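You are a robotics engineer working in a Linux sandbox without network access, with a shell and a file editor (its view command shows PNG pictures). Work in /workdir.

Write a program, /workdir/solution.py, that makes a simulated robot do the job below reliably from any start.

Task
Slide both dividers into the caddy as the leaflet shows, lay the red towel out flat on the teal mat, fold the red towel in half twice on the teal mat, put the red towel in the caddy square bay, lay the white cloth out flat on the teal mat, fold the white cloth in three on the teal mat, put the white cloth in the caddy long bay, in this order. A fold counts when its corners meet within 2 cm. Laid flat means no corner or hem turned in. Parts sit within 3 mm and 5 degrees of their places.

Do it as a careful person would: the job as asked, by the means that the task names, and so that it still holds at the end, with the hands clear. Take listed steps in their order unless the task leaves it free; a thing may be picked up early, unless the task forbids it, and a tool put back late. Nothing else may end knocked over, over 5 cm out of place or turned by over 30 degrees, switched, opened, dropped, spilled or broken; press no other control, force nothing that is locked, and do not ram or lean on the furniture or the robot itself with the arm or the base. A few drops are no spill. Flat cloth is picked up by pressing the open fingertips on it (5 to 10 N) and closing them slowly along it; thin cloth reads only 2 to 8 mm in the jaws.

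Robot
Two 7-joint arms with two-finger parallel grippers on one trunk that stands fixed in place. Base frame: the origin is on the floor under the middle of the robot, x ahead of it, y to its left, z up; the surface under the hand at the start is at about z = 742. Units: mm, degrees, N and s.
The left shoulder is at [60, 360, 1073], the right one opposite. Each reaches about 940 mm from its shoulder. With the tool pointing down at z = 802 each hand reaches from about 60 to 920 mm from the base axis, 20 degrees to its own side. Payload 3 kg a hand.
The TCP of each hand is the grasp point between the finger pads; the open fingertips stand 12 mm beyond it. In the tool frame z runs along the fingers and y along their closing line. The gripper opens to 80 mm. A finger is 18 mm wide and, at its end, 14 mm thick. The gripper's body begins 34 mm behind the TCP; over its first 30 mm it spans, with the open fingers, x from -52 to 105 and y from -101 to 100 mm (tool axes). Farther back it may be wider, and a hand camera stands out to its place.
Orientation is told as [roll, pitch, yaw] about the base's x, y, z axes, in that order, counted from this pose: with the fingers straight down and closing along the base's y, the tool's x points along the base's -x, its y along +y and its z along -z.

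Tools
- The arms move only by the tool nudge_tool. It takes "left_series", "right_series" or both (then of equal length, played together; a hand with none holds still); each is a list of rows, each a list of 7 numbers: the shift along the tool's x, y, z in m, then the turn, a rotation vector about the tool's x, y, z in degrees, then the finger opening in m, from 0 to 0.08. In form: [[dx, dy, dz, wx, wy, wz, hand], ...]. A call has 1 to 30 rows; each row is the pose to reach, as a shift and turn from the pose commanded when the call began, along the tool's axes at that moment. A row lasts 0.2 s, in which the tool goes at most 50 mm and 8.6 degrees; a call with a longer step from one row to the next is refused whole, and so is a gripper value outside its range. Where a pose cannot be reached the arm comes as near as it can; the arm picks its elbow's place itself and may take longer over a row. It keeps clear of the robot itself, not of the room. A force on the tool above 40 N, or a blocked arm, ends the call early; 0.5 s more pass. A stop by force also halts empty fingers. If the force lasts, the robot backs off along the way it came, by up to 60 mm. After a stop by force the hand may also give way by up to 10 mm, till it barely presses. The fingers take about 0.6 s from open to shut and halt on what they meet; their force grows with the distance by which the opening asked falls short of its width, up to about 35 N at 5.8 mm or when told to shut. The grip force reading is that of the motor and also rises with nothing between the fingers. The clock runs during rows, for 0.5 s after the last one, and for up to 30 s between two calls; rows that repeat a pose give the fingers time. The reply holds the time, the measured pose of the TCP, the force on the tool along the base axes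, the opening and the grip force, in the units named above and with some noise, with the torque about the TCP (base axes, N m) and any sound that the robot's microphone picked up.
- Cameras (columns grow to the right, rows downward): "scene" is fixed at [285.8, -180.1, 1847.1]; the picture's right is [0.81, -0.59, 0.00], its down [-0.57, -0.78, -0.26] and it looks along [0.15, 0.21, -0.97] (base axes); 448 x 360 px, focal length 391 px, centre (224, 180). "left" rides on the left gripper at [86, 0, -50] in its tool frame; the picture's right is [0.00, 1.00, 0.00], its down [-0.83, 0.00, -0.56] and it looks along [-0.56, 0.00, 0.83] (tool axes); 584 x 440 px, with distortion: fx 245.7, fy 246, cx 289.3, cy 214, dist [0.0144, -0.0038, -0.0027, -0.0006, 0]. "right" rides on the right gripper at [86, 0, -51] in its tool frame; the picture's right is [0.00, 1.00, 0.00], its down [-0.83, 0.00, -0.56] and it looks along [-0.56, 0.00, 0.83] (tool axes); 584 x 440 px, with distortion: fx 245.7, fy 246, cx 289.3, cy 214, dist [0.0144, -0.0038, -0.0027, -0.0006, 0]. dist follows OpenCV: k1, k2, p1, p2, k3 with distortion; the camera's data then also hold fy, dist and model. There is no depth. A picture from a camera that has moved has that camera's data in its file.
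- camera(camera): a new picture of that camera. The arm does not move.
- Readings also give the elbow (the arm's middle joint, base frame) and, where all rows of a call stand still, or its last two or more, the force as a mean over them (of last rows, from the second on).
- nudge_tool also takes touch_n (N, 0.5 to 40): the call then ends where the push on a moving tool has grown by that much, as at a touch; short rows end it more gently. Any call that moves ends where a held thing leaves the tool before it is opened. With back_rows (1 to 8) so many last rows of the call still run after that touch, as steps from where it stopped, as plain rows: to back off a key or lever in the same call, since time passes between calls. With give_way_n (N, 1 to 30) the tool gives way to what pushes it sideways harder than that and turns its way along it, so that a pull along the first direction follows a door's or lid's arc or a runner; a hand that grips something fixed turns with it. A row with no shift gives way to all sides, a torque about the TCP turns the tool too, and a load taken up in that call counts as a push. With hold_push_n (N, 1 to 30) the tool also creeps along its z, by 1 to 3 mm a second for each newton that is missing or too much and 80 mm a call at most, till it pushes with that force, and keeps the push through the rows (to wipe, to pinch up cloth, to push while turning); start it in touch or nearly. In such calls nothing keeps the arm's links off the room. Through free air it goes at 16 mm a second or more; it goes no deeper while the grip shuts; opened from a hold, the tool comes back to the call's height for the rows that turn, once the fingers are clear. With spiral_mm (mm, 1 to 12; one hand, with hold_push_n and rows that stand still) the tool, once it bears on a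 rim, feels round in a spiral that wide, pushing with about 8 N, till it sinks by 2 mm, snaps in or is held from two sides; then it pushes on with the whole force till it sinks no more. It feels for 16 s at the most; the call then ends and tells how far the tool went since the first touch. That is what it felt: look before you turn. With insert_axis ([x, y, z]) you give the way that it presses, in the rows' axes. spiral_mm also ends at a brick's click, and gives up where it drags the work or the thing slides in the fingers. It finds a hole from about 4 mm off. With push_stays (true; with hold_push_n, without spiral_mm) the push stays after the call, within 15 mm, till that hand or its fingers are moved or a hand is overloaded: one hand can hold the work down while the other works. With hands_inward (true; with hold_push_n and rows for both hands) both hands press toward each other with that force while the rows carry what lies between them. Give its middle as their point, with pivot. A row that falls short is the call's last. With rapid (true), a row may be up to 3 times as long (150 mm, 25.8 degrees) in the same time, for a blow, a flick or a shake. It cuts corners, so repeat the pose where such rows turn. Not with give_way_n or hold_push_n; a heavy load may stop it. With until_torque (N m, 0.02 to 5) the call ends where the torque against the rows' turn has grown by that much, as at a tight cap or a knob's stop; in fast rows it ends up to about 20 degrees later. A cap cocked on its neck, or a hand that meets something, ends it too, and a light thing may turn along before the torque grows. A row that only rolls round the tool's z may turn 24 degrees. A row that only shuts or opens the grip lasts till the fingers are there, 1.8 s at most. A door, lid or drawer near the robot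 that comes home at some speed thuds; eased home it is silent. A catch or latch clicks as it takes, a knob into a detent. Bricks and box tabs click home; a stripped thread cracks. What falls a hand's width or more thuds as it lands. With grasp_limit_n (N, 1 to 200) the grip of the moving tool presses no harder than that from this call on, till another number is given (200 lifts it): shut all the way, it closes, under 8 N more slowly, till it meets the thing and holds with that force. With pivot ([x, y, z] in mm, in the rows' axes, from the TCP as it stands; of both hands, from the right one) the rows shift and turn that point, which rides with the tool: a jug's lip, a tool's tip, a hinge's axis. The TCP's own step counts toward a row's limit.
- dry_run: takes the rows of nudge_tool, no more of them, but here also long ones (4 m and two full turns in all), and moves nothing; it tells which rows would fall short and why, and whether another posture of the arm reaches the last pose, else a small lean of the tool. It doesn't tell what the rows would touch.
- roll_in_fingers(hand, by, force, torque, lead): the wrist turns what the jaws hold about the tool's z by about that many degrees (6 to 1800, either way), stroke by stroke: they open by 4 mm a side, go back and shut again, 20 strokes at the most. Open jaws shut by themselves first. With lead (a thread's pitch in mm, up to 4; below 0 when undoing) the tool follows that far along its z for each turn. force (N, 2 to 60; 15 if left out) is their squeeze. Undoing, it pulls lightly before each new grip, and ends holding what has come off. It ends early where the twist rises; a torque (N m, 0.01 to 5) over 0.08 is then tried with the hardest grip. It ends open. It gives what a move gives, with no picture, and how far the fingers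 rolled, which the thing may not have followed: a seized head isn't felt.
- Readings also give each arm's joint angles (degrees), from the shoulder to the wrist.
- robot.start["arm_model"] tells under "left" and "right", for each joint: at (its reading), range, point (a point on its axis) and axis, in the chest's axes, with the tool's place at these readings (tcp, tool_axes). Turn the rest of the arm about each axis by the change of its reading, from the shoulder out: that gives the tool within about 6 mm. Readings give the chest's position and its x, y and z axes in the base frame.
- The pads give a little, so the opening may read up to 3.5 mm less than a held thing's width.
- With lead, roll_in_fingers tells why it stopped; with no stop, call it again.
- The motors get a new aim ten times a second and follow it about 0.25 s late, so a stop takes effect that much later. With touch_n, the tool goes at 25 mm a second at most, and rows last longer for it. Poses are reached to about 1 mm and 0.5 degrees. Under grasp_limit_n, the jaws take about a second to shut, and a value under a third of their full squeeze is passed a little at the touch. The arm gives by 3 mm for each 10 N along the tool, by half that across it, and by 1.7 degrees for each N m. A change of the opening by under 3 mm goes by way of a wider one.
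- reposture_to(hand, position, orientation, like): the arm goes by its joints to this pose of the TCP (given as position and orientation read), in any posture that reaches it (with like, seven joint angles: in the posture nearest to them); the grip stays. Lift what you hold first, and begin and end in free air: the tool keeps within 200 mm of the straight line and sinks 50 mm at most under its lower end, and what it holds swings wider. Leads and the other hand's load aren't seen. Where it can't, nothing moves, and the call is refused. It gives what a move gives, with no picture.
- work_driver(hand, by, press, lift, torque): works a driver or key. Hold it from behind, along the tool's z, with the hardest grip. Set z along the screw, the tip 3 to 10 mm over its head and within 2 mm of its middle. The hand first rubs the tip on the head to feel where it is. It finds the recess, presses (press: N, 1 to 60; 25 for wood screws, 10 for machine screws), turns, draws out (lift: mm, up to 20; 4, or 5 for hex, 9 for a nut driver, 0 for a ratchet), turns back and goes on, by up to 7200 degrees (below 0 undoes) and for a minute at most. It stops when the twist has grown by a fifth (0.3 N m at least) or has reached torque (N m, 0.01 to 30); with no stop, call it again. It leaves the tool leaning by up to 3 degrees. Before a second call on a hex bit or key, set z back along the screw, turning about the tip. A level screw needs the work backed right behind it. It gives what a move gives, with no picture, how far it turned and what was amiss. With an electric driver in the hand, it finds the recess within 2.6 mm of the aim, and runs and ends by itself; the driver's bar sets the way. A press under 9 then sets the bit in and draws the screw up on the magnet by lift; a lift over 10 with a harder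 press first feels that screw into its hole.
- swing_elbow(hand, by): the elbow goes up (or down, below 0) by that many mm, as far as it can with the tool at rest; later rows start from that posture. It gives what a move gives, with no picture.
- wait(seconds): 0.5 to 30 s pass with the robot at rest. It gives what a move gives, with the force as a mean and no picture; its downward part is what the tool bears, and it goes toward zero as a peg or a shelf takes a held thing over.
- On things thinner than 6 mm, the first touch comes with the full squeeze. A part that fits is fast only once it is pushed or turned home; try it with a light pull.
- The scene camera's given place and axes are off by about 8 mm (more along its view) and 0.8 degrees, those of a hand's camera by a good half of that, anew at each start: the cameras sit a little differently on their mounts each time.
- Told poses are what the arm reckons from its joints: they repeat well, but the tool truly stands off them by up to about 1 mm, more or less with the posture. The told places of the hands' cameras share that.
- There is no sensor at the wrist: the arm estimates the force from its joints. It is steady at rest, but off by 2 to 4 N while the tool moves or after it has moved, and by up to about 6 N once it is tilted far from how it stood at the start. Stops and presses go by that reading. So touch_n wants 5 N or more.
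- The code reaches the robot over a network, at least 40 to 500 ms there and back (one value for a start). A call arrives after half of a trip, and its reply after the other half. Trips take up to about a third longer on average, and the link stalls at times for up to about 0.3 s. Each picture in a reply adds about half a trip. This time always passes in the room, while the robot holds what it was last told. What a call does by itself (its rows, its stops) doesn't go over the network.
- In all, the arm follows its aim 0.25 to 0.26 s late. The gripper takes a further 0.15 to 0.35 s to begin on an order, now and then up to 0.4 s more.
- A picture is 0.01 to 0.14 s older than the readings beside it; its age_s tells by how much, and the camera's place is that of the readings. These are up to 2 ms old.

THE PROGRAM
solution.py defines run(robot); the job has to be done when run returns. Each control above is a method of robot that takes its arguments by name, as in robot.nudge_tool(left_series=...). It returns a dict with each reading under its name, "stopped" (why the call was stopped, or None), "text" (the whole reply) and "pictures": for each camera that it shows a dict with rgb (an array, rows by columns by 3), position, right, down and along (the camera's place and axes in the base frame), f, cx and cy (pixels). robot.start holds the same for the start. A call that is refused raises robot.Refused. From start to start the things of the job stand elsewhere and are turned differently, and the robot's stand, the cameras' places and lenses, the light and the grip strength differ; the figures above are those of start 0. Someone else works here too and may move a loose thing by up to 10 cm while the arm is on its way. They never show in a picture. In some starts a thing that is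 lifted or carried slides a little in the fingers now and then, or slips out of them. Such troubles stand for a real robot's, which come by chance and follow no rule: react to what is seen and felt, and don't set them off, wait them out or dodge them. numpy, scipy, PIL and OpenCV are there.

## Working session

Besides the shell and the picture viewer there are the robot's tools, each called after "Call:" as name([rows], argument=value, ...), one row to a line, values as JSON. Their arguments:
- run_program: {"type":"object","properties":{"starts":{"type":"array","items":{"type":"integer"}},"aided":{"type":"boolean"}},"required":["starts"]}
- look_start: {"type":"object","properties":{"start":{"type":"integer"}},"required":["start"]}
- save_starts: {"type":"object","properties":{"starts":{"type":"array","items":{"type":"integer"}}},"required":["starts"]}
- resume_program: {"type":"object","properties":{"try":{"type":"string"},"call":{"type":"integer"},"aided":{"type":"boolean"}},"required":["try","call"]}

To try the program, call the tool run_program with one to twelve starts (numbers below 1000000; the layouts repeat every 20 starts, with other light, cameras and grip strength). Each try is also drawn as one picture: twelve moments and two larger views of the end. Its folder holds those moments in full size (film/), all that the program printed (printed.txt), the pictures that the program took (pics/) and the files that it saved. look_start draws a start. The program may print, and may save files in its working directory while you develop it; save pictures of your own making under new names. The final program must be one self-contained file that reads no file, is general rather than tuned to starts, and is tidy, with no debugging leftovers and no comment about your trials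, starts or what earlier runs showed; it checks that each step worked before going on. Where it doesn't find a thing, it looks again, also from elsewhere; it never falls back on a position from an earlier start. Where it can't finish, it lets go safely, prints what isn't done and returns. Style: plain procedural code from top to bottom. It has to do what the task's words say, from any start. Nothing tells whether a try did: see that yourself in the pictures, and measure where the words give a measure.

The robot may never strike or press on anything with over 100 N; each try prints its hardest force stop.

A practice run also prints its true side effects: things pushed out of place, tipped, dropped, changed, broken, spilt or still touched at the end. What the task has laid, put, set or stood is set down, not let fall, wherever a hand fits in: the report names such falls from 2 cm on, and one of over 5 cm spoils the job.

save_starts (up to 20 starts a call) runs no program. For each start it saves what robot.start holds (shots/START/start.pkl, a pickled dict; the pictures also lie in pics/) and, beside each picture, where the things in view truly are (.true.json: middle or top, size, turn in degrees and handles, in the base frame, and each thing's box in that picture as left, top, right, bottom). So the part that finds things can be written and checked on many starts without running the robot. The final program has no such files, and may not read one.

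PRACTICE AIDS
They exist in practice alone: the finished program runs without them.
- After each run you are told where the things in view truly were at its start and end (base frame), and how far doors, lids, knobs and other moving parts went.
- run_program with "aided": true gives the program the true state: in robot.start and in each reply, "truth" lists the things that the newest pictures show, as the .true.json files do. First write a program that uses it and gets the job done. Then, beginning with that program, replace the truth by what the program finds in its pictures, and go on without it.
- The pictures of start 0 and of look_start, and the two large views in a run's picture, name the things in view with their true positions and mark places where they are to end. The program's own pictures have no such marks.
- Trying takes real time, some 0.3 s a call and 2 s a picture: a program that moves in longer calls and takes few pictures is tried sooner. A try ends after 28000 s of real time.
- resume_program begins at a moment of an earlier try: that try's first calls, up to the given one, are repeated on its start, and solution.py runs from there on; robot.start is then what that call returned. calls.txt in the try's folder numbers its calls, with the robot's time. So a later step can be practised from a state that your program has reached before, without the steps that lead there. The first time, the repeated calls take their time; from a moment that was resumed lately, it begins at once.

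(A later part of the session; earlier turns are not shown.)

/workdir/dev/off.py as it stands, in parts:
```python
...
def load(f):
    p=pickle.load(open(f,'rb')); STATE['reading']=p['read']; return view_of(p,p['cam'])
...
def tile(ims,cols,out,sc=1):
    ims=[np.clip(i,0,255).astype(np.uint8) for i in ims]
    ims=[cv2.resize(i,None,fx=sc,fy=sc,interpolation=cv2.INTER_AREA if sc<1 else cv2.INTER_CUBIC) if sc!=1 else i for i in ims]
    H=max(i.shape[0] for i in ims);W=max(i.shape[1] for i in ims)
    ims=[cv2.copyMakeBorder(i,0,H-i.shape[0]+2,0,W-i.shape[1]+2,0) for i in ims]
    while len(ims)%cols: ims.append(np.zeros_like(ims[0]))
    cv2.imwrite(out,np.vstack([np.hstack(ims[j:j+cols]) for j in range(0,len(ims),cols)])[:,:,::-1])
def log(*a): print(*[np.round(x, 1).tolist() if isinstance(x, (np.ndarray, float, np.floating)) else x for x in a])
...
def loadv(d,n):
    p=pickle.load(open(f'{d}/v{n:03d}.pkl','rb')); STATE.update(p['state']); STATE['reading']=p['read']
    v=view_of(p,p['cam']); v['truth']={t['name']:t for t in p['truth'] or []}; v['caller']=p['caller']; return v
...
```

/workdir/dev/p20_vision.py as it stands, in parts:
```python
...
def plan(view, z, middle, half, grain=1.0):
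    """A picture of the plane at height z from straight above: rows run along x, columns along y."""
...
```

```bash
cd /workdir/dev; cat dbg.py e19.py mk.sh sheet.py; ls ../runs/022_start20 ../runs/022_start20/* | head -70
```

```text
# ---- debugging helpers (not part of the final program)
import pickle, time, json
_T0 = time.time()
_STARTS = [[440.7, 390.9, 1061.3, 482.9, -54.1, 1009.8], [567.7, 380.4, 1040.0, 558.8, -120.7, 1001.8], [484.6, 297.8, 989.7, 409.2, -33.4, 1062.1], [543.4, 417.4, 992.3, 481.3, -61.7, 1011.0], [444.5, 288.9, 980.6, 482.6, -48.0, 1041.8], [448.1, 360.9, 1049.0, 538.0, -112.3, 989.2], [492.8, 434.7, 1067.6, 621.3, -107.8, 1082.1], [507.5, 372.0, 1026.2, 482.2, -53.0, 1015.3], [522.2, 314.7, 1016.4, 407.7, -43.5, 1079.7], [492.3, 339.7, 1021.4, 600.6, -125.3, 1082.4], [548.1, 420.9, 1014.2, 406.9, -55.6, 1047.4], [482.6, 345.3, 1042.8, 408.4, -41.6, 1068.1], [538.2, 365.0, 1080.3, 478.6, -78.6, 1016.0], [399.6, 351.4, 1047.3, 577.4, -138.1, 985.7], [511.2, 396.5, 981.2, 581.6, -145.9, 1032.3], [469.8, 300.3, 1062.8, 667.0, -125.9, 1005.1], [430.6, 339.7, 1015.6, 409.0, -33.8, 1086.0], [574.8, 385.6, 1053.0, 409.4, -35.6, 1048.1], [544.4, 383.7, 1066.9, 615.1, -102.4, 1083.8], [452.5, 311.0, 1042.3, 614.8, -114.5, 1047.4]]
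def variant(robot):
    p = np.array(robot.start["left_position"] + robot.start["right_position"])
    return int(np.argmin([np.linalg.norm(p - q) for q in _STARTS]))
def log(*a):
    with open("log.txt", "a") as f:
        print("[%.0f|%.0f]" % (STATE["reading"]["time"], time.time() - _T0), *[np.round(x, 1).tolist() if isinstance(x, (np.ndarray, float, np.floating)) else x for x in a], file=f)
def show(tag="", hands=HANDS):
    r = STATE["reading"]
    log(tag, *[f"{h[0]}: {r[h+'_position']} {r[h+'_orientation']} F{r[h+'_wrist_force']} w{r[h+'_grip_width']} g{r[h+'_grasp_force']}" for h in hands], r["stopped"] or "")
def tfind(name, r=None):
    for t in (r or STATE["reading"]).get("truth") or []:
        if t["name"] == name: return t
def tshow(name, tag=""):
    t = tfind(name)
    if t and "own_corners" in t: log(tag, name, [[int(v) for v in c] for c in t["own_corners"]], "open", 100*t["lies_open"], "top", t["top_z"])
    elif t: log(tag, name, t.get("centre"), t.get("yaw"), t.get("tilt"))
    return t
def shot(cam, name):
    r = STATE["robot"].camera(camera=cam)
    q = dict(r["pictures"][cam]); q["truth"] = r.get("truth"); q["cam"] = cam
    q["read"] = {k: v for k, v in STATE["reading"].items() if k not in ("pictures", "truth", "arm_model")}
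    pickle.dump(q, open(name + ".pkl", "wb"))
    if r.get("truth"): STATE["reading"]["truth"] = r["truth"]
    return q
def dbegin(robot):
    STATE.update(robot=robot, reading=robot.start, grip={h: (0.0 if robot.start[h + "_grasp_force"] > 10 else robot.start[h + "_grip_width"]) for h in HANDS})
    STATE.update(balance={h: np.ones(3, np.float32) for h in HANDS}, mount={h: np.zeros(6) for h in HANDS}, mat={"z": SURFACE})
_N = [0]
def look(hand):
    _N[0] += 1
    r = STATE["robot"].camera(camera=hand)
    q = dict(r["pictures"][hand]); q["truth"] = r.get("truth"); q["cam"] = hand
    q["read"] = {k: v for k, v in STATE["reading"].items() if k not in ("pictures", "truth", "arm_model")}
    q["state"] = {k: v for k, v in STATE.items() if k not in ("robot", "reading")}
    import sys
    q["caller"] = [sys._getframe(k).f_code.co_name for k in (1, 2)]
    pickle.dump(q, open("v%03d.pkl" % _N[0], "wb"))
    if r.get("truth"): STATE["reading"]["truth"] = r["truth"]
    log("look", _N[0], hand, *q["caller"])
    return view_of(q, hand)
def dcloth(colour, b, tag=""):
    log("CLOTH", _N[0], tag, b["middle"], b["angle"], "LxW", b["length"], b["width"], "gap", b["gap"], "area%", 100 * b["area"] / CLOTH_SIDE ** 2)
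    tshow(CLOTH_NAME[colour])
def quick(robot):
    """Stand-in for the survey: one calibration of the left camera."""
    STATE["mat"] = {"middle": np.array([525.0, 40.0]), "angle": 0.0, "length": 340.0, "width": 320.0, "z": 742.0}
    STATE["caddy"] = {"middle": np.array([510.0, -295.0]), "angle": 0.0}
    park("right"); calibrate("left")
def quickstate():
    STATE["mat"] = {"middle": np.array([525.0, 40.0]), "angle": 0.0, "length": 340.0, "width": 320.0, "z": 742.0}
    STATE["caddy"] = {"middle": np.array([510.0, -295.0]), "angle": 0.0}
def quick_dividers():
    """Open loop, for cloth experiments only."""
    park("right")
    for kind, y in (("long", 472.5), ("short", 417.0)):
        plate = standing_plate(kind, (510.0, y), 0.0, 794.0); goal = seated_plate(kind)
        held = take_divider("left", plate, goal)
        hover, pose = hand_for(held, goal, 70)
        go({"left": [(at(position("left"), hover[2]),), (hover, pose)]}, step=40.0)
        settle("left", *hand_for(held, goal, 42))
        move({"left": hand_for(held, goal, -2)}, step=5.0, touch_n=9); show("put " + kind, ["left"])
        set_grip({"left": 20.0}); go({"left": (position("left") + 90 * UP,)})
def run(robot):
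    dbegin(robot); v=variant(robot)
    col=('red','white')[v%2]; k=v//2
    TUNE.update(prefer=1.0*(col=='red'), push=9, over=(12,14))
    TUNE.update([dict(bite=(36,36,40,36),roll=(2.4,2.9,3,3)), dict(bite=(41,34,40,42),roll=(0,2.9,3,3),lead=-7), dict(bite=(44,40,44,30),roll=(0,2.9,3,3),lead=-7,even=1)][k%3])
    log(col,TUNE)
    try:
        quickstate()
        try: quick_dividers()
        except Trouble as t: log('DIV',t); set_grip({'left':40.0})
        calibrate('left')
        (do_red if col=='red' else do_white)()
        look_down('right',bay_middle(col),300); log('CLOTH',_N[0],'END',bay_middle(col)); tshow(CLOTH_NAME[col])
    except Trouble as t:
        print('FAILED',t)
#!/bin/bash
cd /workdir/dev; cat p[0-8][0-9]_*.py dbg.py $@ > ../solution.py; python3 -m py_compile ../solution.py; date
# usage: sheet.py run [starts...] : plan pictures at each CLOTH line, one row per start
exec(open('/workdir/dev/off.py').read())
n=int(sys.argv[1]); want=[int(a) for a in sys.argv[2:]]; rows=[]; S=int(os.environ.get('S',190)); C=int(os.environ.get('C',8))
for d in runs(n):
    s=int(d.split('start')[1])
    if want and s not in want: continue
    ims=[]; L=[l.split() for l in open(d+'/log.txt')]
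    for i,l in enumerate(L):
        if l[1:2]==['CLOTH']:
            v=loadv(d,int(l[2])); txt=' '.join(l); mid=np.array(eval(txt[txt.index('[',2):txt.index(']',txt.index('[',2))+1]))
            c=plan(v,STATE['mat']['z']+2,mid,175,1.0); im=cv2.resize(np.clip(c['rgb']*1.15,0,255).astype(np.uint8),(S,S),interpolation=cv2.INTER_AREA)
            for t in v['truth'].values():
                if 'own_corners' in t:
                    for p in t['own_corners']: cv2.circle(im,tuple(int(x) for x in ((np.array(p[:2])-c['origin'])*S/351)[::-1]),3,(0,255,0))
            act=[m[1] for m in L[i+1:i+4] if m[1] in('LAY','DRAW','LIFT','TAUT','TUG','FETCH')]
            cv2.putText(im,f"{s}:{l[2]} {act[0] if act else ''}",(2,11),0,0.4,(255,255,0),1); ims.append(im)
    if os.environ.get('LAST'): ims=ims[-int(os.environ['LAST']):]
    if not os.environ.get('PACK'):
        while len(ims)%C: ims.append(np.zeros((S,S,3),np.uint8))
    rows+=ims
tile(rows,C,'v/a.png')
../runs/022_start20/calls.txt
../runs/022_start20/film.png
../runs/022_start20/log.txt
../runs/022_start20/printed.txt
../runs/022_start20/solution.py
../runs/022_start20/v001.pkl
../runs/022_start20/v002.pkl
../runs/022_start20/v003.pkl
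../runs/022_start20/v004.pkl
../runs/022_start20/v005.pkl
../runs/022_start20/v006.pkl
../runs/022_start20/v007.pkl
../runs/022_start20/v008.pkl
../runs/022_start20/v009.pkl
../runs/022_start20/v010.pkl
../runs/022_start20/v011.pkl
../runs/022_start20/v012.pkl

../runs/022_start20:
calls.txt
film
film.png
log.txt
pics
printed.txt
solution.py
v001.pkl
v002.pkl
v003.pkl
v004.pkl
v005.pkl
v006.pkl
v007.pkl
v008.pkl
v009.pkl
v010.pkl
v011.pkl
v012.pkl

../runs/022_start20/film:
00_0s.png
01_23s.png
02_41s.png
03_70s.png
04_97s.png
05_127s.png
06_151s.png
07_193s.png
08_230s.png
09_287s.png
10_339s.png
11_410s.png

../runs/022_start20/pics:
000_left.json
000_left.png
000_right.json
000_right.png
000_scene.json
000_scene.png
036_left.json
036_left.png
039_left.json
039_left.png
041_left.json
041_left.png
044_left.json
044_left.png
046_left.json
046_left.png
```

View /workdir/start0/pics/000_scene.png

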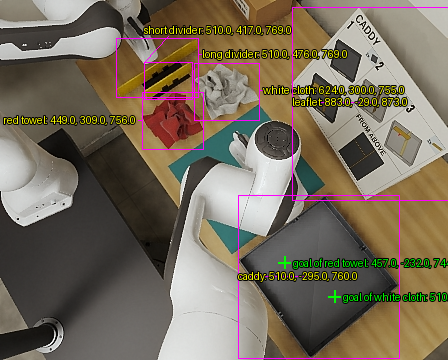

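```bash
cd /workdir; cat dev/off.py; for d in runs/022_start*; do echo == $d; head -1 $d/log.txt | cut -c1-200; grep -E "raised|JOLT" $d/log.txt | cut -c1-50 | tr '\n' ' ' ; echo; done; python3 -c "
import json
t=json.load(open('shots/0/pics/000_scene.true.json'))
for x in (t if isinstance(t,list) else t.get('things',t)): print(x)
"
```

```text
# offline helpers
import glob,pickle,sys,os
os.chdir('/workdir')
for f in sorted(glob.glob('dev/p[0-9][0-9]_*.py')): exec(open(f).read())
STATE.update(balance={h:np.ones(3,np.float32) for h in HANDS}, mount={h:np.zeros(6) for h in HANDS})
np.set_printoptions(precision=2,suppress=True,linewidth=200)
def load(f):
    p=pickle.load(open(f,'rb')); STATE['reading']=p['read']; return view_of(p,p['cam'])
def runs(n): return [d for d in sorted(glob.glob(f'runs/{n:03d}_*'),key=lambda d:int(d.split('start')[1]))]
def tile(ims,cols,out,sc=1):
    ims=[np.clip(i,0,255).astype(np.uint8) for i in ims]
    ims=[cv2.resize(i,None,fx=sc,fy=sc,interpolation=cv2.INTER_AREA if sc<1 else cv2.INTER_CUBIC) if sc!=1 else i for i in ims]
    H=max(i.shape[0] for i in ims);W=max(i.shape[1] for i in ims)
    ims=[cv2.copyMakeBorder(i,0,H-i.shape[0]+2,0,W-i.shape[1]+2,0) for i in ims]
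    while len(ims)%cols: ims.append(np.zeros_like(ims[0]))
    cv2.imwrite(out,np.vstack([np.hstack(ims[j:j+cols]) for j in range(0,len(ims),cols)])[:,:,::-1])
def log(*a): print(*[np.round(x, 1).tolist() if isinstance(x, (np.ndarray, float, np.floating)) else x for x in a])
def show(*a): pass
def tshow(*a): pass
def loadv(d,n):
    p=pickle.load(open(f'{d}/v{n:03d}.pkl','rb')); STATE.update(p['state']); STATE['reading']=p['read']
    v=view_of(p,p['cam']); v['truth']={t['name']:t for t in p['truth'] or []}; v['caller']=p['caller']; return v
def calls(d): return [(int(l.split()[2]),l.split()[3:]) for l in open(d+'/log.txt') if l.split()[1:2]==['look']]
== runs/022_start20
[0|0] red {'push': 9, 'rounds': 7, 'shake': 1, 'inset': 16, 'bite': (36, 36, 40, 36), 'roll': (2.4, 2.9, 3, 3), 'tilt': 20, 'over': (12, 14), 'share': 0.42, 'prefer': 1.0, 'lead': 13.0, 'even': 0}
[92|184] raised 2.7 4.8 face [152|374] raised 2.4 3.0 edge [185|447] JOLT l: [405.5, 173.9, 755.5] [1.8, -0.2 [188|455] JOLT l: [410.3, 174.3, 755.4] [1.9, 0.1, [190|462] JOLT l: [417.2, 173.6, 755.7] [2.3, 0.0, [193|470] JOLT l: [421.9, 173.8, 756.3] [2.5, 0.0, [199|491] raised 2.4 1.8 edge [244|597] raised 2.7 3.0 edge [278|684] JOLT l: [403.7, 178.7, 755.5] [1.9, -0.1 [281|693] JOLT l: [415.9, 179.5, 755.6] [2.5, -0.1 [284|702] JOLT l: [424.3, 178.5, 756.0] [2.6, 0.0, [289|720] raised 2.4 1.8 edge [336|830] raised 2.7 3.0 edge [370|906] JOLT l: [405.0, 173.2, 755.7] [2.1, 0.1, [373|913] JOLT l: [409.3, 173.3, 755.6] [2.4, -0.1 [376|922] JOLT l: [423.5, 173.2, 755.7] [2.4, -0.1 [381|941] raised 2.4 1.8 edge 
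== runs/022_start22
[0|0] white {'push': 9, 'rounds': 7, 'shake': 1, 'inset': 16, 'bite': (41, 34, 40, 42), 'roll': (0, 2.9, 3, 3), 'tilt': 20, 'over': (12, 14), 'share': 0.42, 'prefer': 0.0, 'lead': -7, 'even': 0}
[81|129] raised 1.7 edge [108|201] raised 1.9 face [137|265] JOLT l: [555.7, 119.6, 755.9] [-0.2, -0. [144|285] raised 1.9 0.0 face [174|336] JOLT l: [554.6, 111.8, 756.1] [-0.2, -0. [180|358] raised 2.1 0.0 face [216|417] JOLT l: [547.0, 100.3, 757.1] [0.5, -0.2 [223|441] raised 1.9 1.5 face [273|574] raised 0.4 0.0 edge [297|617] JOLT l: [506.2, 209.1, 755.9] [0.2, -0.1 [302|636] raised 1.3 0.0 edge 
== runs/022_start23
[0|0] red {'push': 9, 'rounds': 7, 'shake': 1, 'inset': 16, 'bite': (36, 36, 40, 36), 'roll': (2.4, 2.9, 3, 3), 'tilt': 20, 'over': (12, 14), 'share': 0.42, 'prefer': 1.0, 'lead': 13.0, 'even': 0}
[99|188] raised 2.6 3.8 face [161|374] raised 2.6 2.6 edge [198|461] JOLT l: [415.2, 155.6, 755.5] [2.4, -0.2 [202|475] JOLT l: [428.7, 157.2, 756.3] [2.3, -0.1 [207|491] raised 1.9 2.9 edge [251|597] raised 2.6 2.6 edge [288|688] JOLT l: [415.5, 170.3, 755.8] [2.2, 0.1, [294|710] raised 2.2 2.9 edge [339|818] raised 2.6 2.6 edge [377|910] JOLT l: [403.3, 168.2, 755.4] [1.8, 0.2, [384|932] raised 2.6 2.9 edge 
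== runs/022_start24
[0|0] white {'push': 9, 'rounds': 7, 'shake': 1, 'inset': 16, 'bite': (36, 36, 40, 36), 'roll': (2.4, 2.9, 3, 3), 'tilt': 20, 'over': (12, 14), 'share': 0.42, 'prefer': 0.0, 'lead': 13.0, 'even': 0}
[90|139] raised 2.0 edge [114|201] raised 2.0 edge [136|249] JOLT l: [582.9, 162.6, 757.2] [0.0, 7.8, [144|272] raised 2.0 face [178|343] raised 2.0 face [206|410] raised 2.6 edge [241|485] raised 2.3 edge [272|568] raised 2.6 face 
== runs/022_start25
[0|0] white {'push': 9, 'rounds': 7, 'shake': 1, 'inset': 16, 'bite': (44, 40, 44, 30), 'roll': (0, 2.9, 3, 3), 'tilt': 20, 'over': (12, 14), 'share': 0.42, 'prefer': 0.0, 'lead': -7, 'even': 1}
[86|132] raised 1.8 edge [109|192] raised 1.4 edge [135|268] raised 2.4 edge [165|356] raised 2.4 2.4 face [224|577] raised 3.1 0.0 face [255|691] raised 6.3 2.1 edge [307|890] raised 5.2 2.1 edge 
== runs/022_start26
[0|0] white {'push': 9, 'rounds': 7, 'shake': 1, 'inset': 16, 'bite': (36, 36, 40, 36), 'roll': (2.4, 2.9, 3, 3), 'tilt': 20, 'over': (12, 14), 'share': 0.42, 'prefer': 0.0, 'lead': 13.0, 'even': 0}
[82|136] raised 1.7 edge [104|200] raised 2.0 edge [126|255] raised 1.8 face [159|329] raised 1.7 face [189|388] raised 2.0 edge [216|450] raised 2.5 2.2 edge [255|547] JOLT l: [445.9, 172.8, 755.2] [2.5, 0.2, [258|559] JOLT l: [448.0, 172.5, 755.6] [2.3, -0.2 [263|575] raised 2.1 2.3 edge 
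== runs/022_start27
[0|0] red {'push': 9, 'rounds': 7, 'shake': 1, 'inset': 16, 'bite': (41, 34, 40, 42), 'roll': (0, 2.9, 3, 3), 'tilt': 20, 'over': (12, 14), 'share': 0.42, 'prefer': 1.0, 'lead': -7, 'even': 0}
[94|186] raised 2.9 3.4 face [150|362] raised 0.0 0.0 edge [173|412] JOLT l: [415.1, 198.3, 758.2] [0.2, -0.3 [178|433] raised 0.0 1.8 edge [208|496] raised 3.4 3.1 edge [252|597] JOLT r: [485.1, -69.5, 756.6] [0.0, 0.1, [258|615] raised 0.0 edge [280|649] JOLT l: [415.6, 110.6, 756.1] [0.0, 0.0, [283|658] JOLT l: [417.5, 111.4, 756.0] [0.1, -0.1 [284|663] JOLT l: [420.0, 112.3, 756.1] [0.1, -0.1 [287|675] JOLT l: [430.3, 117.5, 756.6] [0.0, -0.1 [289|680] JOLT l: [431.6, 117.5, 755.9] [0.0, -0.1 [291|690] raised 0.0 2.3 edge [316|730] JOLT l: [418.5, 112.4, 756.4] [0.0, -0.1 [318|736] JOLT l: [418.2, 113.4, 756.0] [0.1, -0.2 [320|741] JOLT l: [419.2, 113.9, 756.1] [0.1, -0.1 [322|747] JOLT l: [419.6, 113.6, 756.0] [0.0, 0.3, [323|753] JOLT l: [421.1, 115.0, 756.2] [0.1, 0.0, [327|767] raised 0.0 2.3 edge 
== runs/022_start28
[0|0] red {'push': 9, 'rounds': 7, 'shake': 1, 'inset': 16, 'bite': (36, 36, 40, 36), 'roll': (2.4, 2.9, 3, 3), 'tilt': 20, 'over': (12, 14), 'share': 0.42, 'prefer': 1.0, 'lead': 13.0, 'even': 0}
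[90|171] raised 2.6 3.5 face [145|353] raised 2.6 2.3 edge [185|437] raised 2.3 2.3 edge [225|528] raised 2.3 2.3 edge [269|634] raised 2.6 2.6 edge [309|730] raised 4.3 2.6 edge [352|837] raised 3.2 2.3 edge 
== runs/022_start29
[0|0] red {'push': 9, 'rounds': 7, 'shake': 1, 'inset': 16, 'bite': (36, 36, 40, 36), 'roll': (2.4, 2.9, 3, 3), 'tilt': 20, 'over': (12, 14), 'share': 0.42, 'prefer': 1.0, 'lead': 13.0, 'even': 0}
[91|181] raised 2.9 3.4 face [151|371] raised 2.7 2.9 edge [187|456] JOLT l: [410.9, 176.4, 755.3] [2.2, -0.2 [190|463] JOLT l: [421.1, 174.2, 755.5] [2.2, 0.0, [195|480] raised 2.5 2.5 edge [239|588] raised 2.5 2.5 edge [275|672] JOLT l: [404.0, 173.7, 755.5] [2.3, 0.0, [277|679] JOLT l: [407.0, 174.2, 755.2] [2.4, -0.2 [280|692] JOLT l: [423.1, 173.4, 755.7] [2.5, -0.2 [287|717] raised 2.5 2.5 edge [329|814] raised 2.5 2.5 edge [363|899] JOLT l: [411.4, 174.5, 755.4] [2.3, -0.3 [366|908] JOLT l: [414.7, 174.4, 755.8] [2.4, 0.0, [369|919] JOLT l: [426.9, 173.7, 755.7] [2.4, 0.0, [374|932] raised 2.5 2.5 edge 
== runs/022_start30
[0|0] white {'push': 9, 'rounds': 7, 'shake': 1, 'inset': 16, 'bite': (36, 36, 40, 36), 'roll': (2.4, 2.9, 3, 3), 'tilt': 20, 'over': (12, 14), 'share': 0.42, 'prefer': 0.0, 'lead': 13.0, 'even': 0}
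[87|136] raised 0.0 edge [114|190] raised 1.9 edge [138|255] raised 2.5 edge [164|329] raised 1.6 face [198|392] raised 1.9 face [227|456] raised 2.2 edge [257|525] raised 7.1 edge 
== runs/022_start31
[0|0] red {'push': 9, 'rounds': 7, 'shake': 1, 'inset': 16, 'bite': (36, 36, 40, 36), 'roll': (2.4, 2.9, 3, 3), 'tilt': 20, 'over': (12, 14), 'share': 0.42, 'prefer': 1.0, 'lead': 13.0, 'even': 0}
[90|175] raised 2.6 2.9 face [145|338] raised 2.9 2.3 edge [183|424] JOLT l: [416.6, 168.1, 756.3] [2.3, 0.1, [186|433] JOLT l: [424.9, 167.3, 756.9] [2.7, -0.1 [191|448] raised 2.3 2.6 edge [232|544] raised 7.0 2.6 edge [267|623] JOLT l: [407.0, 168.0, 755.9] [2.1, 0.0, [271|635] JOLT l: [427.3, 167.4, 756.8] [2.4, -0.1 [273|642] JOLT l: [428.8, 167.9, 756.8] [2.3, -0.1 [277|657] raised 1.8 2.6 edge [321|759] raised 1.8 2.3 edge [357|840] JOLT l: [416.4, 171.5, 756.4] [2.3, 0.2, [360|850] JOLT l: [427.9, 170.9, 756.4] [2.8, -0.1 [361|854] JOLT l: [428.8, 170.9, 756.7] [2.5, 0.2, [366|869] raised 1.8 2.6 edge 
== runs/022_start33
[0|2] white {'push': 9, 'rounds': 7, 'shake': 1, 'inset': 16, 'bite': (44, 40, 44, 30), 'roll': (0, 2.9, 3, 3), 'tilt': 20, 'over': (12, 14), 'share': 0.42, 'prefer': 0.0, 'lead': -7, 'even': 1}
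[93|149] raised 1.7 edge [118|205] raised 1.8 edge [144|282] JOLT l: [636.1, 268.8, 753.7] [-0.5, 0.0 [153|333] raised 2.0 4.2 face [208|493] JOLT l: [485.4, 90.4, 755.3] [0.5, 0.0,  [216|523] raised 0.0 2.2 edge [254|622] raised 2.0 2.4 face 
{'name': 'long divider', 'centre': [510.0, 476.0, 769.0], 'size': [11.0, 294.0, 50.0], 'yaw': -90.0, 'tilt': 0, 'foot_top_z': [744.0, 794.0], 'box': [116, 38, 198, 97]}
{'name': 'short divider', 'centre': [510.0, 417.0, 769.0], 'size': [4.0, 168.0, 50.0], 'yaw': -90.0, 'tilt': 0, 'foot_top_z': [744.0, 794.0], 'box': [144, 62, 192, 99]}
{'name': 'red towel', 'centre': [449.0, 309.0, 756.0], 'corners': [[533.0, 359.0, 741.0], [382.0, 377.0, 753.0], [386.0, 242.0, 742.0], [508.0, 230.0, 749.0]], 'top_z': 790.0, 'own_corners': [[382.0, 377.0, 753.0], [386.0, 242.0, 742.0], [508.0, 230.0, 749.0], [533.0, 359.0, 741.0]], 'lies_open': 0.31, 'box': [142, 92, 203, 149]}
{'name': 'teal mat', 'top': [525.0, 40.0, 742.0], 'size': [320.0, 340.0], 'yaw': -90.0}
{'name': 'caddy square bay', 'top': [457.0, -232.0, 744.0], 'size': [170.0, 191.0], 'yaw': -90.0}
{'name': 'white cloth', 'centre': [624.0, 300.0, 755.0], 'corners': [[681.0, 391.0, 741.0], [575.0, 381.0, 741.0], [546.0, 240.0, 746.0], [705.0, 211.0, 741.0]], 'top_z': 792.0, 'own_corners': [[575.0, 381.0, 741.0], [577.0, 242.0, 741.0], [705.0, 211.0, 741.0], [681.0, 391.0, 741.0]], 'lies_open': 0.36, 'box': [194, 63, 259, 120]}
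{'name': 'caddy long bay', 'top': [510.0, -382.0, 744.0], 'size': [122.0, 296.0], 'yaw': -90.0}
{'name': 'caddy', 'centre': [510.0, -295.0, 760.0], 'size': [304.0, 304.0, 40.0], 'yaw': -90.0, 'tilt': 0, 'foot_top_z': [740.0, 780.0], 'box': [238, 195, 399, 358]}
{'name': 'leaflet', 'centre': [883.0, -29.0, 873.0], 'size': [420.0, 193.0, 265.0], 'yaw': -98.0, 'tilt': 0, 'foot_top_z': [740.0, 1005.0], 'box': [292, 7, 448, 200]}
```

```bash
cd /workdir; cat > /tmp/w1.py <<'E'
exec(open('/workdir/dev/off.py').read())
d='runs/022_start26'
L=[l.split() for l in open(d+'/log.txt')]
n=[int(l[2]) for l in L if l[1:2]==['CLOTH']][0]
v=loadv(d,n)
c=plan(v,744,np.array([560,300]),220,0.5)
im=np.clip(c['rgb']*0.95,0,255).astype(np.uint8).copy()
im=np.ascontiguousarray(im[::-1,::-1])
for t in v['truth'].values():
    if 'own_corners' in t:
        for p in t['own_corners']:
            q=(np.array(p[:2])-c['origin'])/0.5; cv2.circle(im,(880-int(q[1]),880-int(q[0])),5,(0,255,0))
tile([im],1,'v/a.png')
E
python3 /tmp/w1.py
```

```text
(no output)
```

View /workdir/v/a.png

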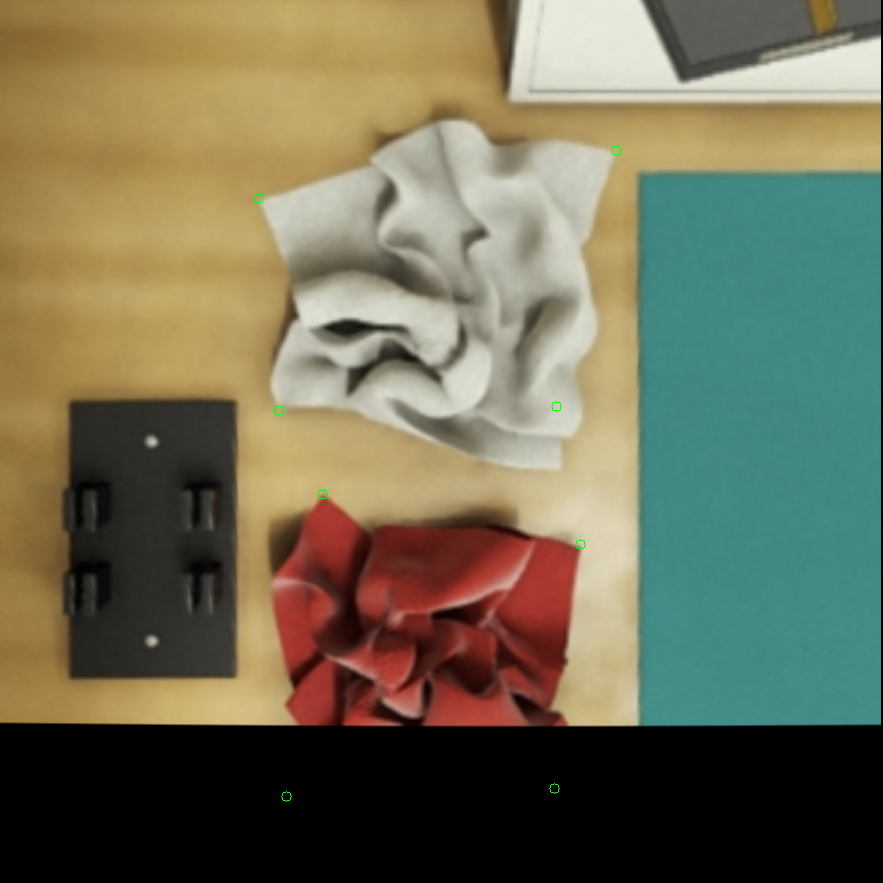

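```bash
cd /workdir; cat > /tmp/w2.py <<'E'
exec(open('/workdir/dev/off.py').read())
ims=[]
for d in ['runs/022_start20','runs/022_start23','runs/022_start28','runs/022_start29','runs/022_start31','runs/021_start2']:
    L=[l.split() for l in open(d+'/log.txt')]
    ns=[int(l[2]) for l in L if l[1:2]==['CLOTH']]
    for n in ns[1:3]:
        v=loadv(d,n)
        c=plan(v,744,np.array([512,60]),175,1.0)
        im=np.ascontiguousarray(np.clip(c['rgb']*1.1,0,255).astype(np.uint8)[::-1,::-1])
        t=v['truth']['red towel']; print(d,n,t['own_corners'],t['lies_open'],t['top_z'])
        ims.append(im)
tile(ims,4,'v/a.png',0.8)
E
python3 /tmp/w2.py
```

```text
runs/022_start20 6 [[439.0, 216.0, 741.0], [391.0, -20.0, 743.0], [477.0, -69.0, 743.0], [559.0, 164.0, 743.0]] 0.6 768.0
runs/022_start20 7 [[387.0, 191.0, 744.0], [395.0, -65.0, 756.0], [621.0, -70.0, 743.0], [621.0, 182.0, 743.0]] 0.95 759.0
runs/022_start23 6 [[408.0, 214.0, 741.0], [438.0, -34.0, 743.0], [490.0, -62.0, 744.0], [557.0, 166.0, 743.0]] 0.56 777.0
runs/022_start23 7 [[393.0, 170.0, 756.0], [407.0, -81.0, 744.0], [646.0, -68.0, 743.0], [628.0, 175.0, 743.0]] 0.94 762.0
runs/022_start28 6 [[408.0, 210.0, 741.0], [412.0, -7.0, 743.0], [493.0, -71.0, 746.0], [560.0, 179.0, 743.0]] 0.68 765.0
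runs/022_start28 7 [[399.0, 185.0, 758.0], [404.0, -58.0, 756.0], [631.0, -68.0, 747.0], [623.0, 183.0, 743.0]] 0.96 759.0
runs/022_start29 6 [[437.0, 219.0, 741.0], [422.0, -34.0, 743.0], [474.0, -73.0, 747.0], [560.0, 163.0, 743.0]] 0.65 761.0
runs/022_start29 7 [[386.0, 191.0, 743.0], [389.0, -67.0, 743.0], [642.0, -65.0, 751.0], [628.0, 181.0, 743.0]] 0.95 760.0
runs/022_start31 6 [[411.0, 216.0, 741.0], [445.0, -26.0, 743.0], [485.0, -64.0, 748.0], [566.0, 181.0, 743.0]] 0.66 766.0
runs/022_start31 7 [[398.0, 183.0, 757.0], [389.0, -69.0, 743.0], [630.0, -61.0, 745.0], [635.0, 179.0, 757.0]] 0.97 758.0
runs/021_start2 6 [[410.0, 217.0, 741.0], [436.0, -29.0, 743.0], [485.0, -72.0, 747.0], [563.0, 173.0, 743.0]] 0.63 770.0
runs/021_start2 7 [[395.0, 190.0, 756.0], [389.0, -65.0, 743.0], [645.0, -68.0, 745.0], [645.0, 184.0, 749.0]] 1.0 756.0
```

View /workdir/v/a.png

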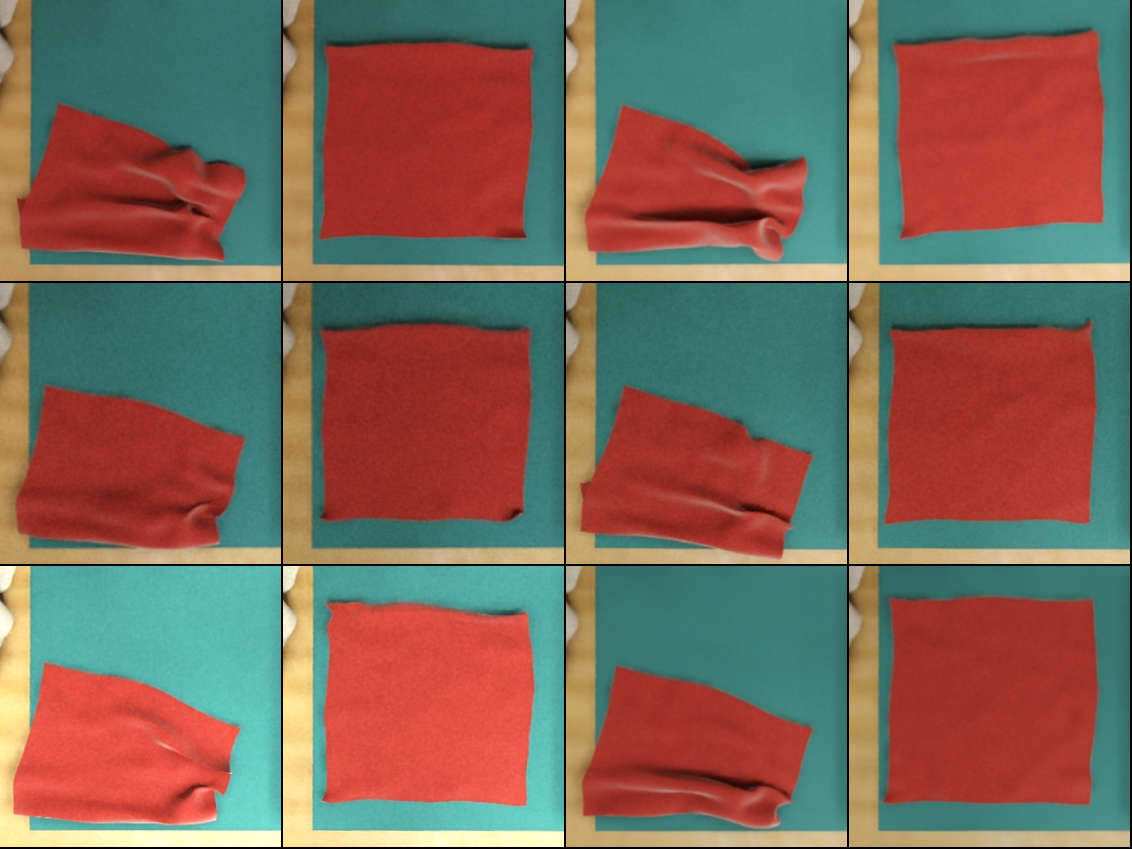

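```bash
cd /workdir; grep -vE "look|elbow" runs/021_start2/log.txt | cut -c1-210 | tail -32; cat > /tmp/w3.py <<'E'
exec(open('/workdir/dev/off.py').read())
ims=[]
d='runs/021_start2'
L=[l.split() for l in open(d+'/log.txt')]
ns=[int(l[2]) for l in L if l[1:2]==['CLOTH']]
for n,m in zip(ns[-3:],([450,56],[450,100],[457,-232])):
    v=loadv(d,n)
    c=plan(v,746,np.array(m),150,0.8)
    ims.append(np.ascontiguousarray(np.clip(c['rgb']*1.2,0,255).astype(np.uint8)[::-1,::-1]))
for f in sorted(glob.glob(d+'/t_*.pkl')):
    p=pickle.load(open(f,'rb')); ims.append(cv2.resize(np.asarray(p['rgb']),(376,283)))
tile(ims,4,'v/a.png',0.8)
E
python3 /tmp/w3.py
```

```text
[50|67] put short l: [555.3, -232.7, 783.2] [0.2, 0.1, -89.8] F[2.4, -1.0, 2.3] w3.6 g23.8 
[71|94] CLOTH 5  [448.0, 310.6] -3.3 LxW 156.6 153.5 gap 23.2 area% 28.1
[71|94]  red towel [[382, 377, 753], [386, 243, 742], [508, 230, 749], [533, 359, 741]] open 31.0 top 790.0
[71|94] sides [131.4, 119.6, 147.5, 129.3] 19014.6
[71|94] LAY [416.5, 366.3] [422.7, 257.2] 2.7 6.5 False
[88|134] pinched l: [416.6, 366.5, 755.5] [0.0, 0.1, -87.3] F[-0.9, -0.2, 6.3] w2.5 g23.8 r: [423.9, 260.1, 756.0] [-0.3, -13.1, 92.9] F[-0.5, 1.3, 8.1] w10.1 g22.3 
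[90|141] raised 2.5 9.4
[103|193] gap 233.3
[128|257] CLOTH 6  [443.5, 73.2] 77.9 LxW 266.9 190.5 gap 43.8 area% 59.4
[128|257]  red towel [[410, 217, 741], [436, -29, 743], [485, -72, 747], [563, 173, 743]] open 63.0 top 770.0
[128|257] sides [254.5, 125.2, 187.3, 240.9] 40170.0
[128|257] LAY [539.1, 162.7] [469.5, -51.0] -17.7 -0.2 True
[143|282] pinched l: [542.2, 162.4, 757.5] [-2.0, 0.4, -107.6] F[4.7, -1.1, 6.1] w6.8 g12.0 r: [473.6, -50.7, 757.0] [1.7, 0.0, 72.2] F[5.8, -1.3, 6.7] w7.9 g14.9 
[145|286] raised 2.9 3.6
[150|301] gap 221.7
[170|346] CLOTH 7  [519.5, 57.6] 89.6 LxW 265.5 258.3 gap 9.7 area% 95.5
[170|346]  red towel [[395, 190, 756], [389, -65, 743], [645, -68, 745], [645, 184, 749]] open 100.0 top 756.0
[170|346] sides [251.4, 253.1, 252.9, 254.8] 64544.4
[183|366] pinched l: [628.7, 167.6, 756.1] [-1.6, -0.3, -91.2] F[5.8, 0.0, 7.1] w1.8 g24.2 r: [626.3, -50.8, 756.5] [1.9, 0.1, 88.7] F[2.6, 2.1, 5.1] w5.0 g4.2 
[185|371] raised 1.8 1.4
[200|421] CLOTH 8 F1 [443.1, 58.0] -90.0 LxW 270.5 138.0 gap 18.3 area% 49.1
[200|421]  red towel [[393, 190, 754], [386, -67, 743], [387, -60, 745], [384, 189, 759]] open 54.0 top 760.0
[219|447] pinched r: [430.2, -34.7, 756.4] [2.6, 0.2, 0.2] F[0.3, -4.0, 7.1] w6.5 g8.6 
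[221|455] raised 4.3
[235|488] CLOTH 9 F2 [444.4, 139.8] 89.3 LxW 143.3 136.0 gap 19.9 area% 26.0
[235|488]  red towel [[389, 191, 744], [386, 183, 765], [379, 200, 750], [384, 190, 745]] open 27.0 top 775.0
[254|522] pinched r: [442.1, 95.2, 757.0] [2.8, -0.2, 3.5] F[0.1, -4.2, 6.4] w3.6 g24.3 
[256|528] raised 3.2
[258|541]  red towel [[394, 157, 813], [402, 190, 844], [388, 160, 819], [407, 148, 813]] open 11.0 top 945.0
[258|541]  white cloth [[575, 381, 741], [577, 242, 741], [705, 212, 741], [681, 391, 741]] open 36.0 top 792.0
[272|586] CLOTH 10 END [457.5, -232.0]
[272|586]  red towel [[407, -177, 746], [402, -183, 763], [404, -166, 749], [425, -177, 746]] open 28.0 top 783.0
```

View /workdir/v/a.png

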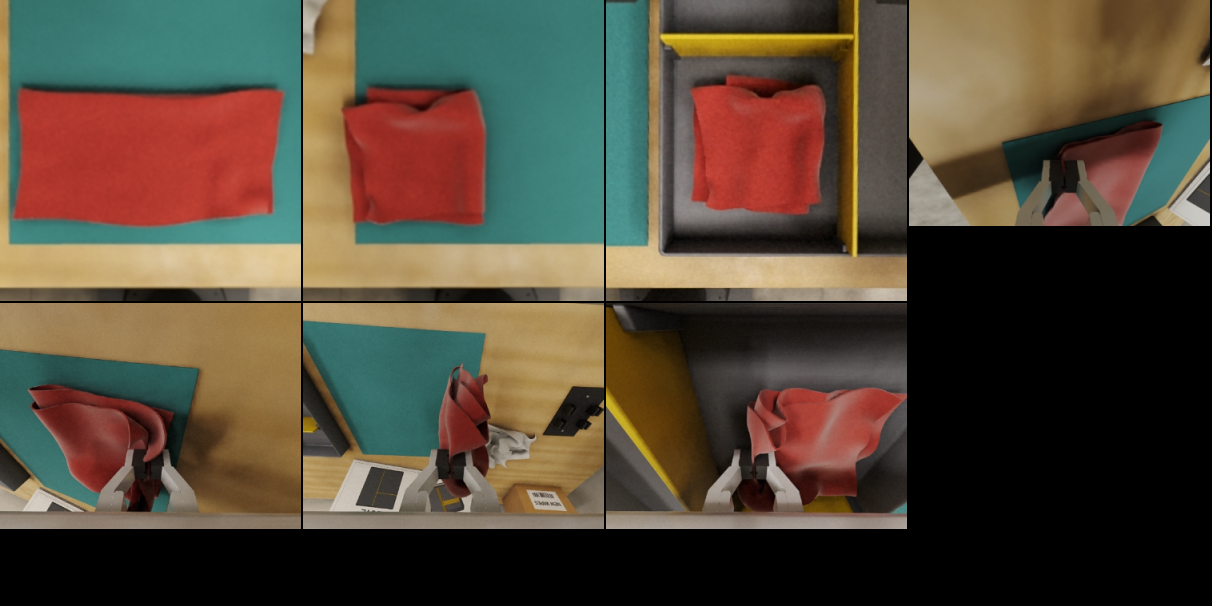

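```bash
cd /workdir; grep -h JOLT runs/022_start2[0239]/log.txt | cut -c1-420 | sed 's/r: .*g[0-9.]* //' | head -12; grep -n "hold_push" runs/022_start20/calls.txt | head -8 | cut -c1-300; sed -n 1,12p runs/022_start20/calls.txt | cut -c1-200
```

```text
[185|447] JOLT l: [405.5, 173.9, 755.5] [1.8, -0.2, -89.8] F[-0.6, 0.8, -0.2] w43.2 g0.1 stopped in row 9 (left hand): the force on the tool passed its limit at 40 N (the readings are from after the stop); the commanded pose is now the measured one
[188|455] JOLT l: [410.3, 174.3, 755.4] [1.9, 0.1, -90.0] F[0.2, 1.6, 3.8] w24.9 g0.1 stopped in row 10 (left hand): the force on the tool passed its limit at 40 N (the readings are from after the stop); the commanded pose is now the measured one
[190|462] JOLT l: [417.2, 173.6, 755.7] [2.3, 0.0, -90.2] F[1.7, 0.9, 3.9] w10.8 g0.8 stopped in row 10 (right hand): the force on the tool passed its limit at 40 N (the readings are from after the stop); the commanded pose is now the measured one
[193|470] JOLT l: [421.9, 173.8, 756.3] [2.5, 0.0, -89.7] F[1.9, 1.2, 0.8] w2.7 g18.2 stopped in row 10 (right hand): the force on the tool passed its limit at 40 N (the readings are from after the stop); the commanded pose is now the measured one
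[278|684] JOLT l: [403.7, 178.7, 755.5] [1.9, -0.1, -91.8] F[0.5, 0.9, 0.6] w38.1 g0.2 stopped in row 9 (left hand): the force on the tool passed its limit at 40 N (the readings are from after the stop); the commanded pose is now the measured one
[281|693] JOLT l: [415.9, 179.5, 755.6] [2.5, -0.1, -91.4] F[-0.4, 1.8, 3.0] w16.2 g0.1 stopped in row 12 (left hand): the force on the tool passed its limit at 40 N (the readings are from after the stop); the commanded pose is now the measured one
[284|702] JOLT l: [424.3, 178.5, 756.0] [2.6, 0.0, -91.4] F[0.6, 3.0, 0.3] w2.4 g37.2 stopped in row 11 (left hand): the force on the tool passed its limit at 40 N (the readings are from after the stop); the commanded pose is now the measured one
[370|906] JOLT l: [405.0, 173.2, 755.7] [2.1, 0.1, -91.1] F[1.5, 2.2, 2.4] w37.2 g0.4 stopped in row 9 (left hand): the force on the tool passed its limit at 40 N (the readings are from after the stop); the commanded pose is now the measured one
[373|913] JOLT l: [409.3, 173.3, 755.6] [2.4, -0.1, -91.1] F[1.3, 1.7, -0.5] w24.0 g0.1 stopped in row 10 (left hand): the force on the tool passed its limit at 40 N (the readings are from after the stop); the commanded pose is now the measured one
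[376|922] JOLT l: [423.5, 173.2, 755.7] [2.4, -0.1, -91.2] F[-0.6, 2.5, 6.1] w3.0 g3.9 stopped in row 13 (left hand): the force on the tool passed its limit at 40 N (the readings are from after the stop); the commanded pose is now the measured one
[137|265] JOLT l: [555.7, 119.6, 755.9] [-0.2, -0.1, -36.9] F[-1.2, 0.8, 1.7] w4.6 g0.0 left the tool; the commanded pose is now the measured one
[174|336] JOLT l: [554.6, 111.8, 756.1] [-0.2, -0.2, -32.2] F[-1.8, 1.8, 2.5] w4.6 g0.1 left the tool; the commanded pose is now the measured one
1 3.2 s nudge_tool
2 5.2 s nudge_tool
3 7.3 s nudge_tool
4 8.7 s nudge_tool
5 10.5 s nudge_tool
6 15.3 s nudge_tool
7 16.7 s nudge_tool
8 17.9 s nudge_tool
9 19.1 s nudge_tool
10 20.2 s nudge_tool
11 22.8 s nudge_tool
12 24.4 s nudge_tool
```

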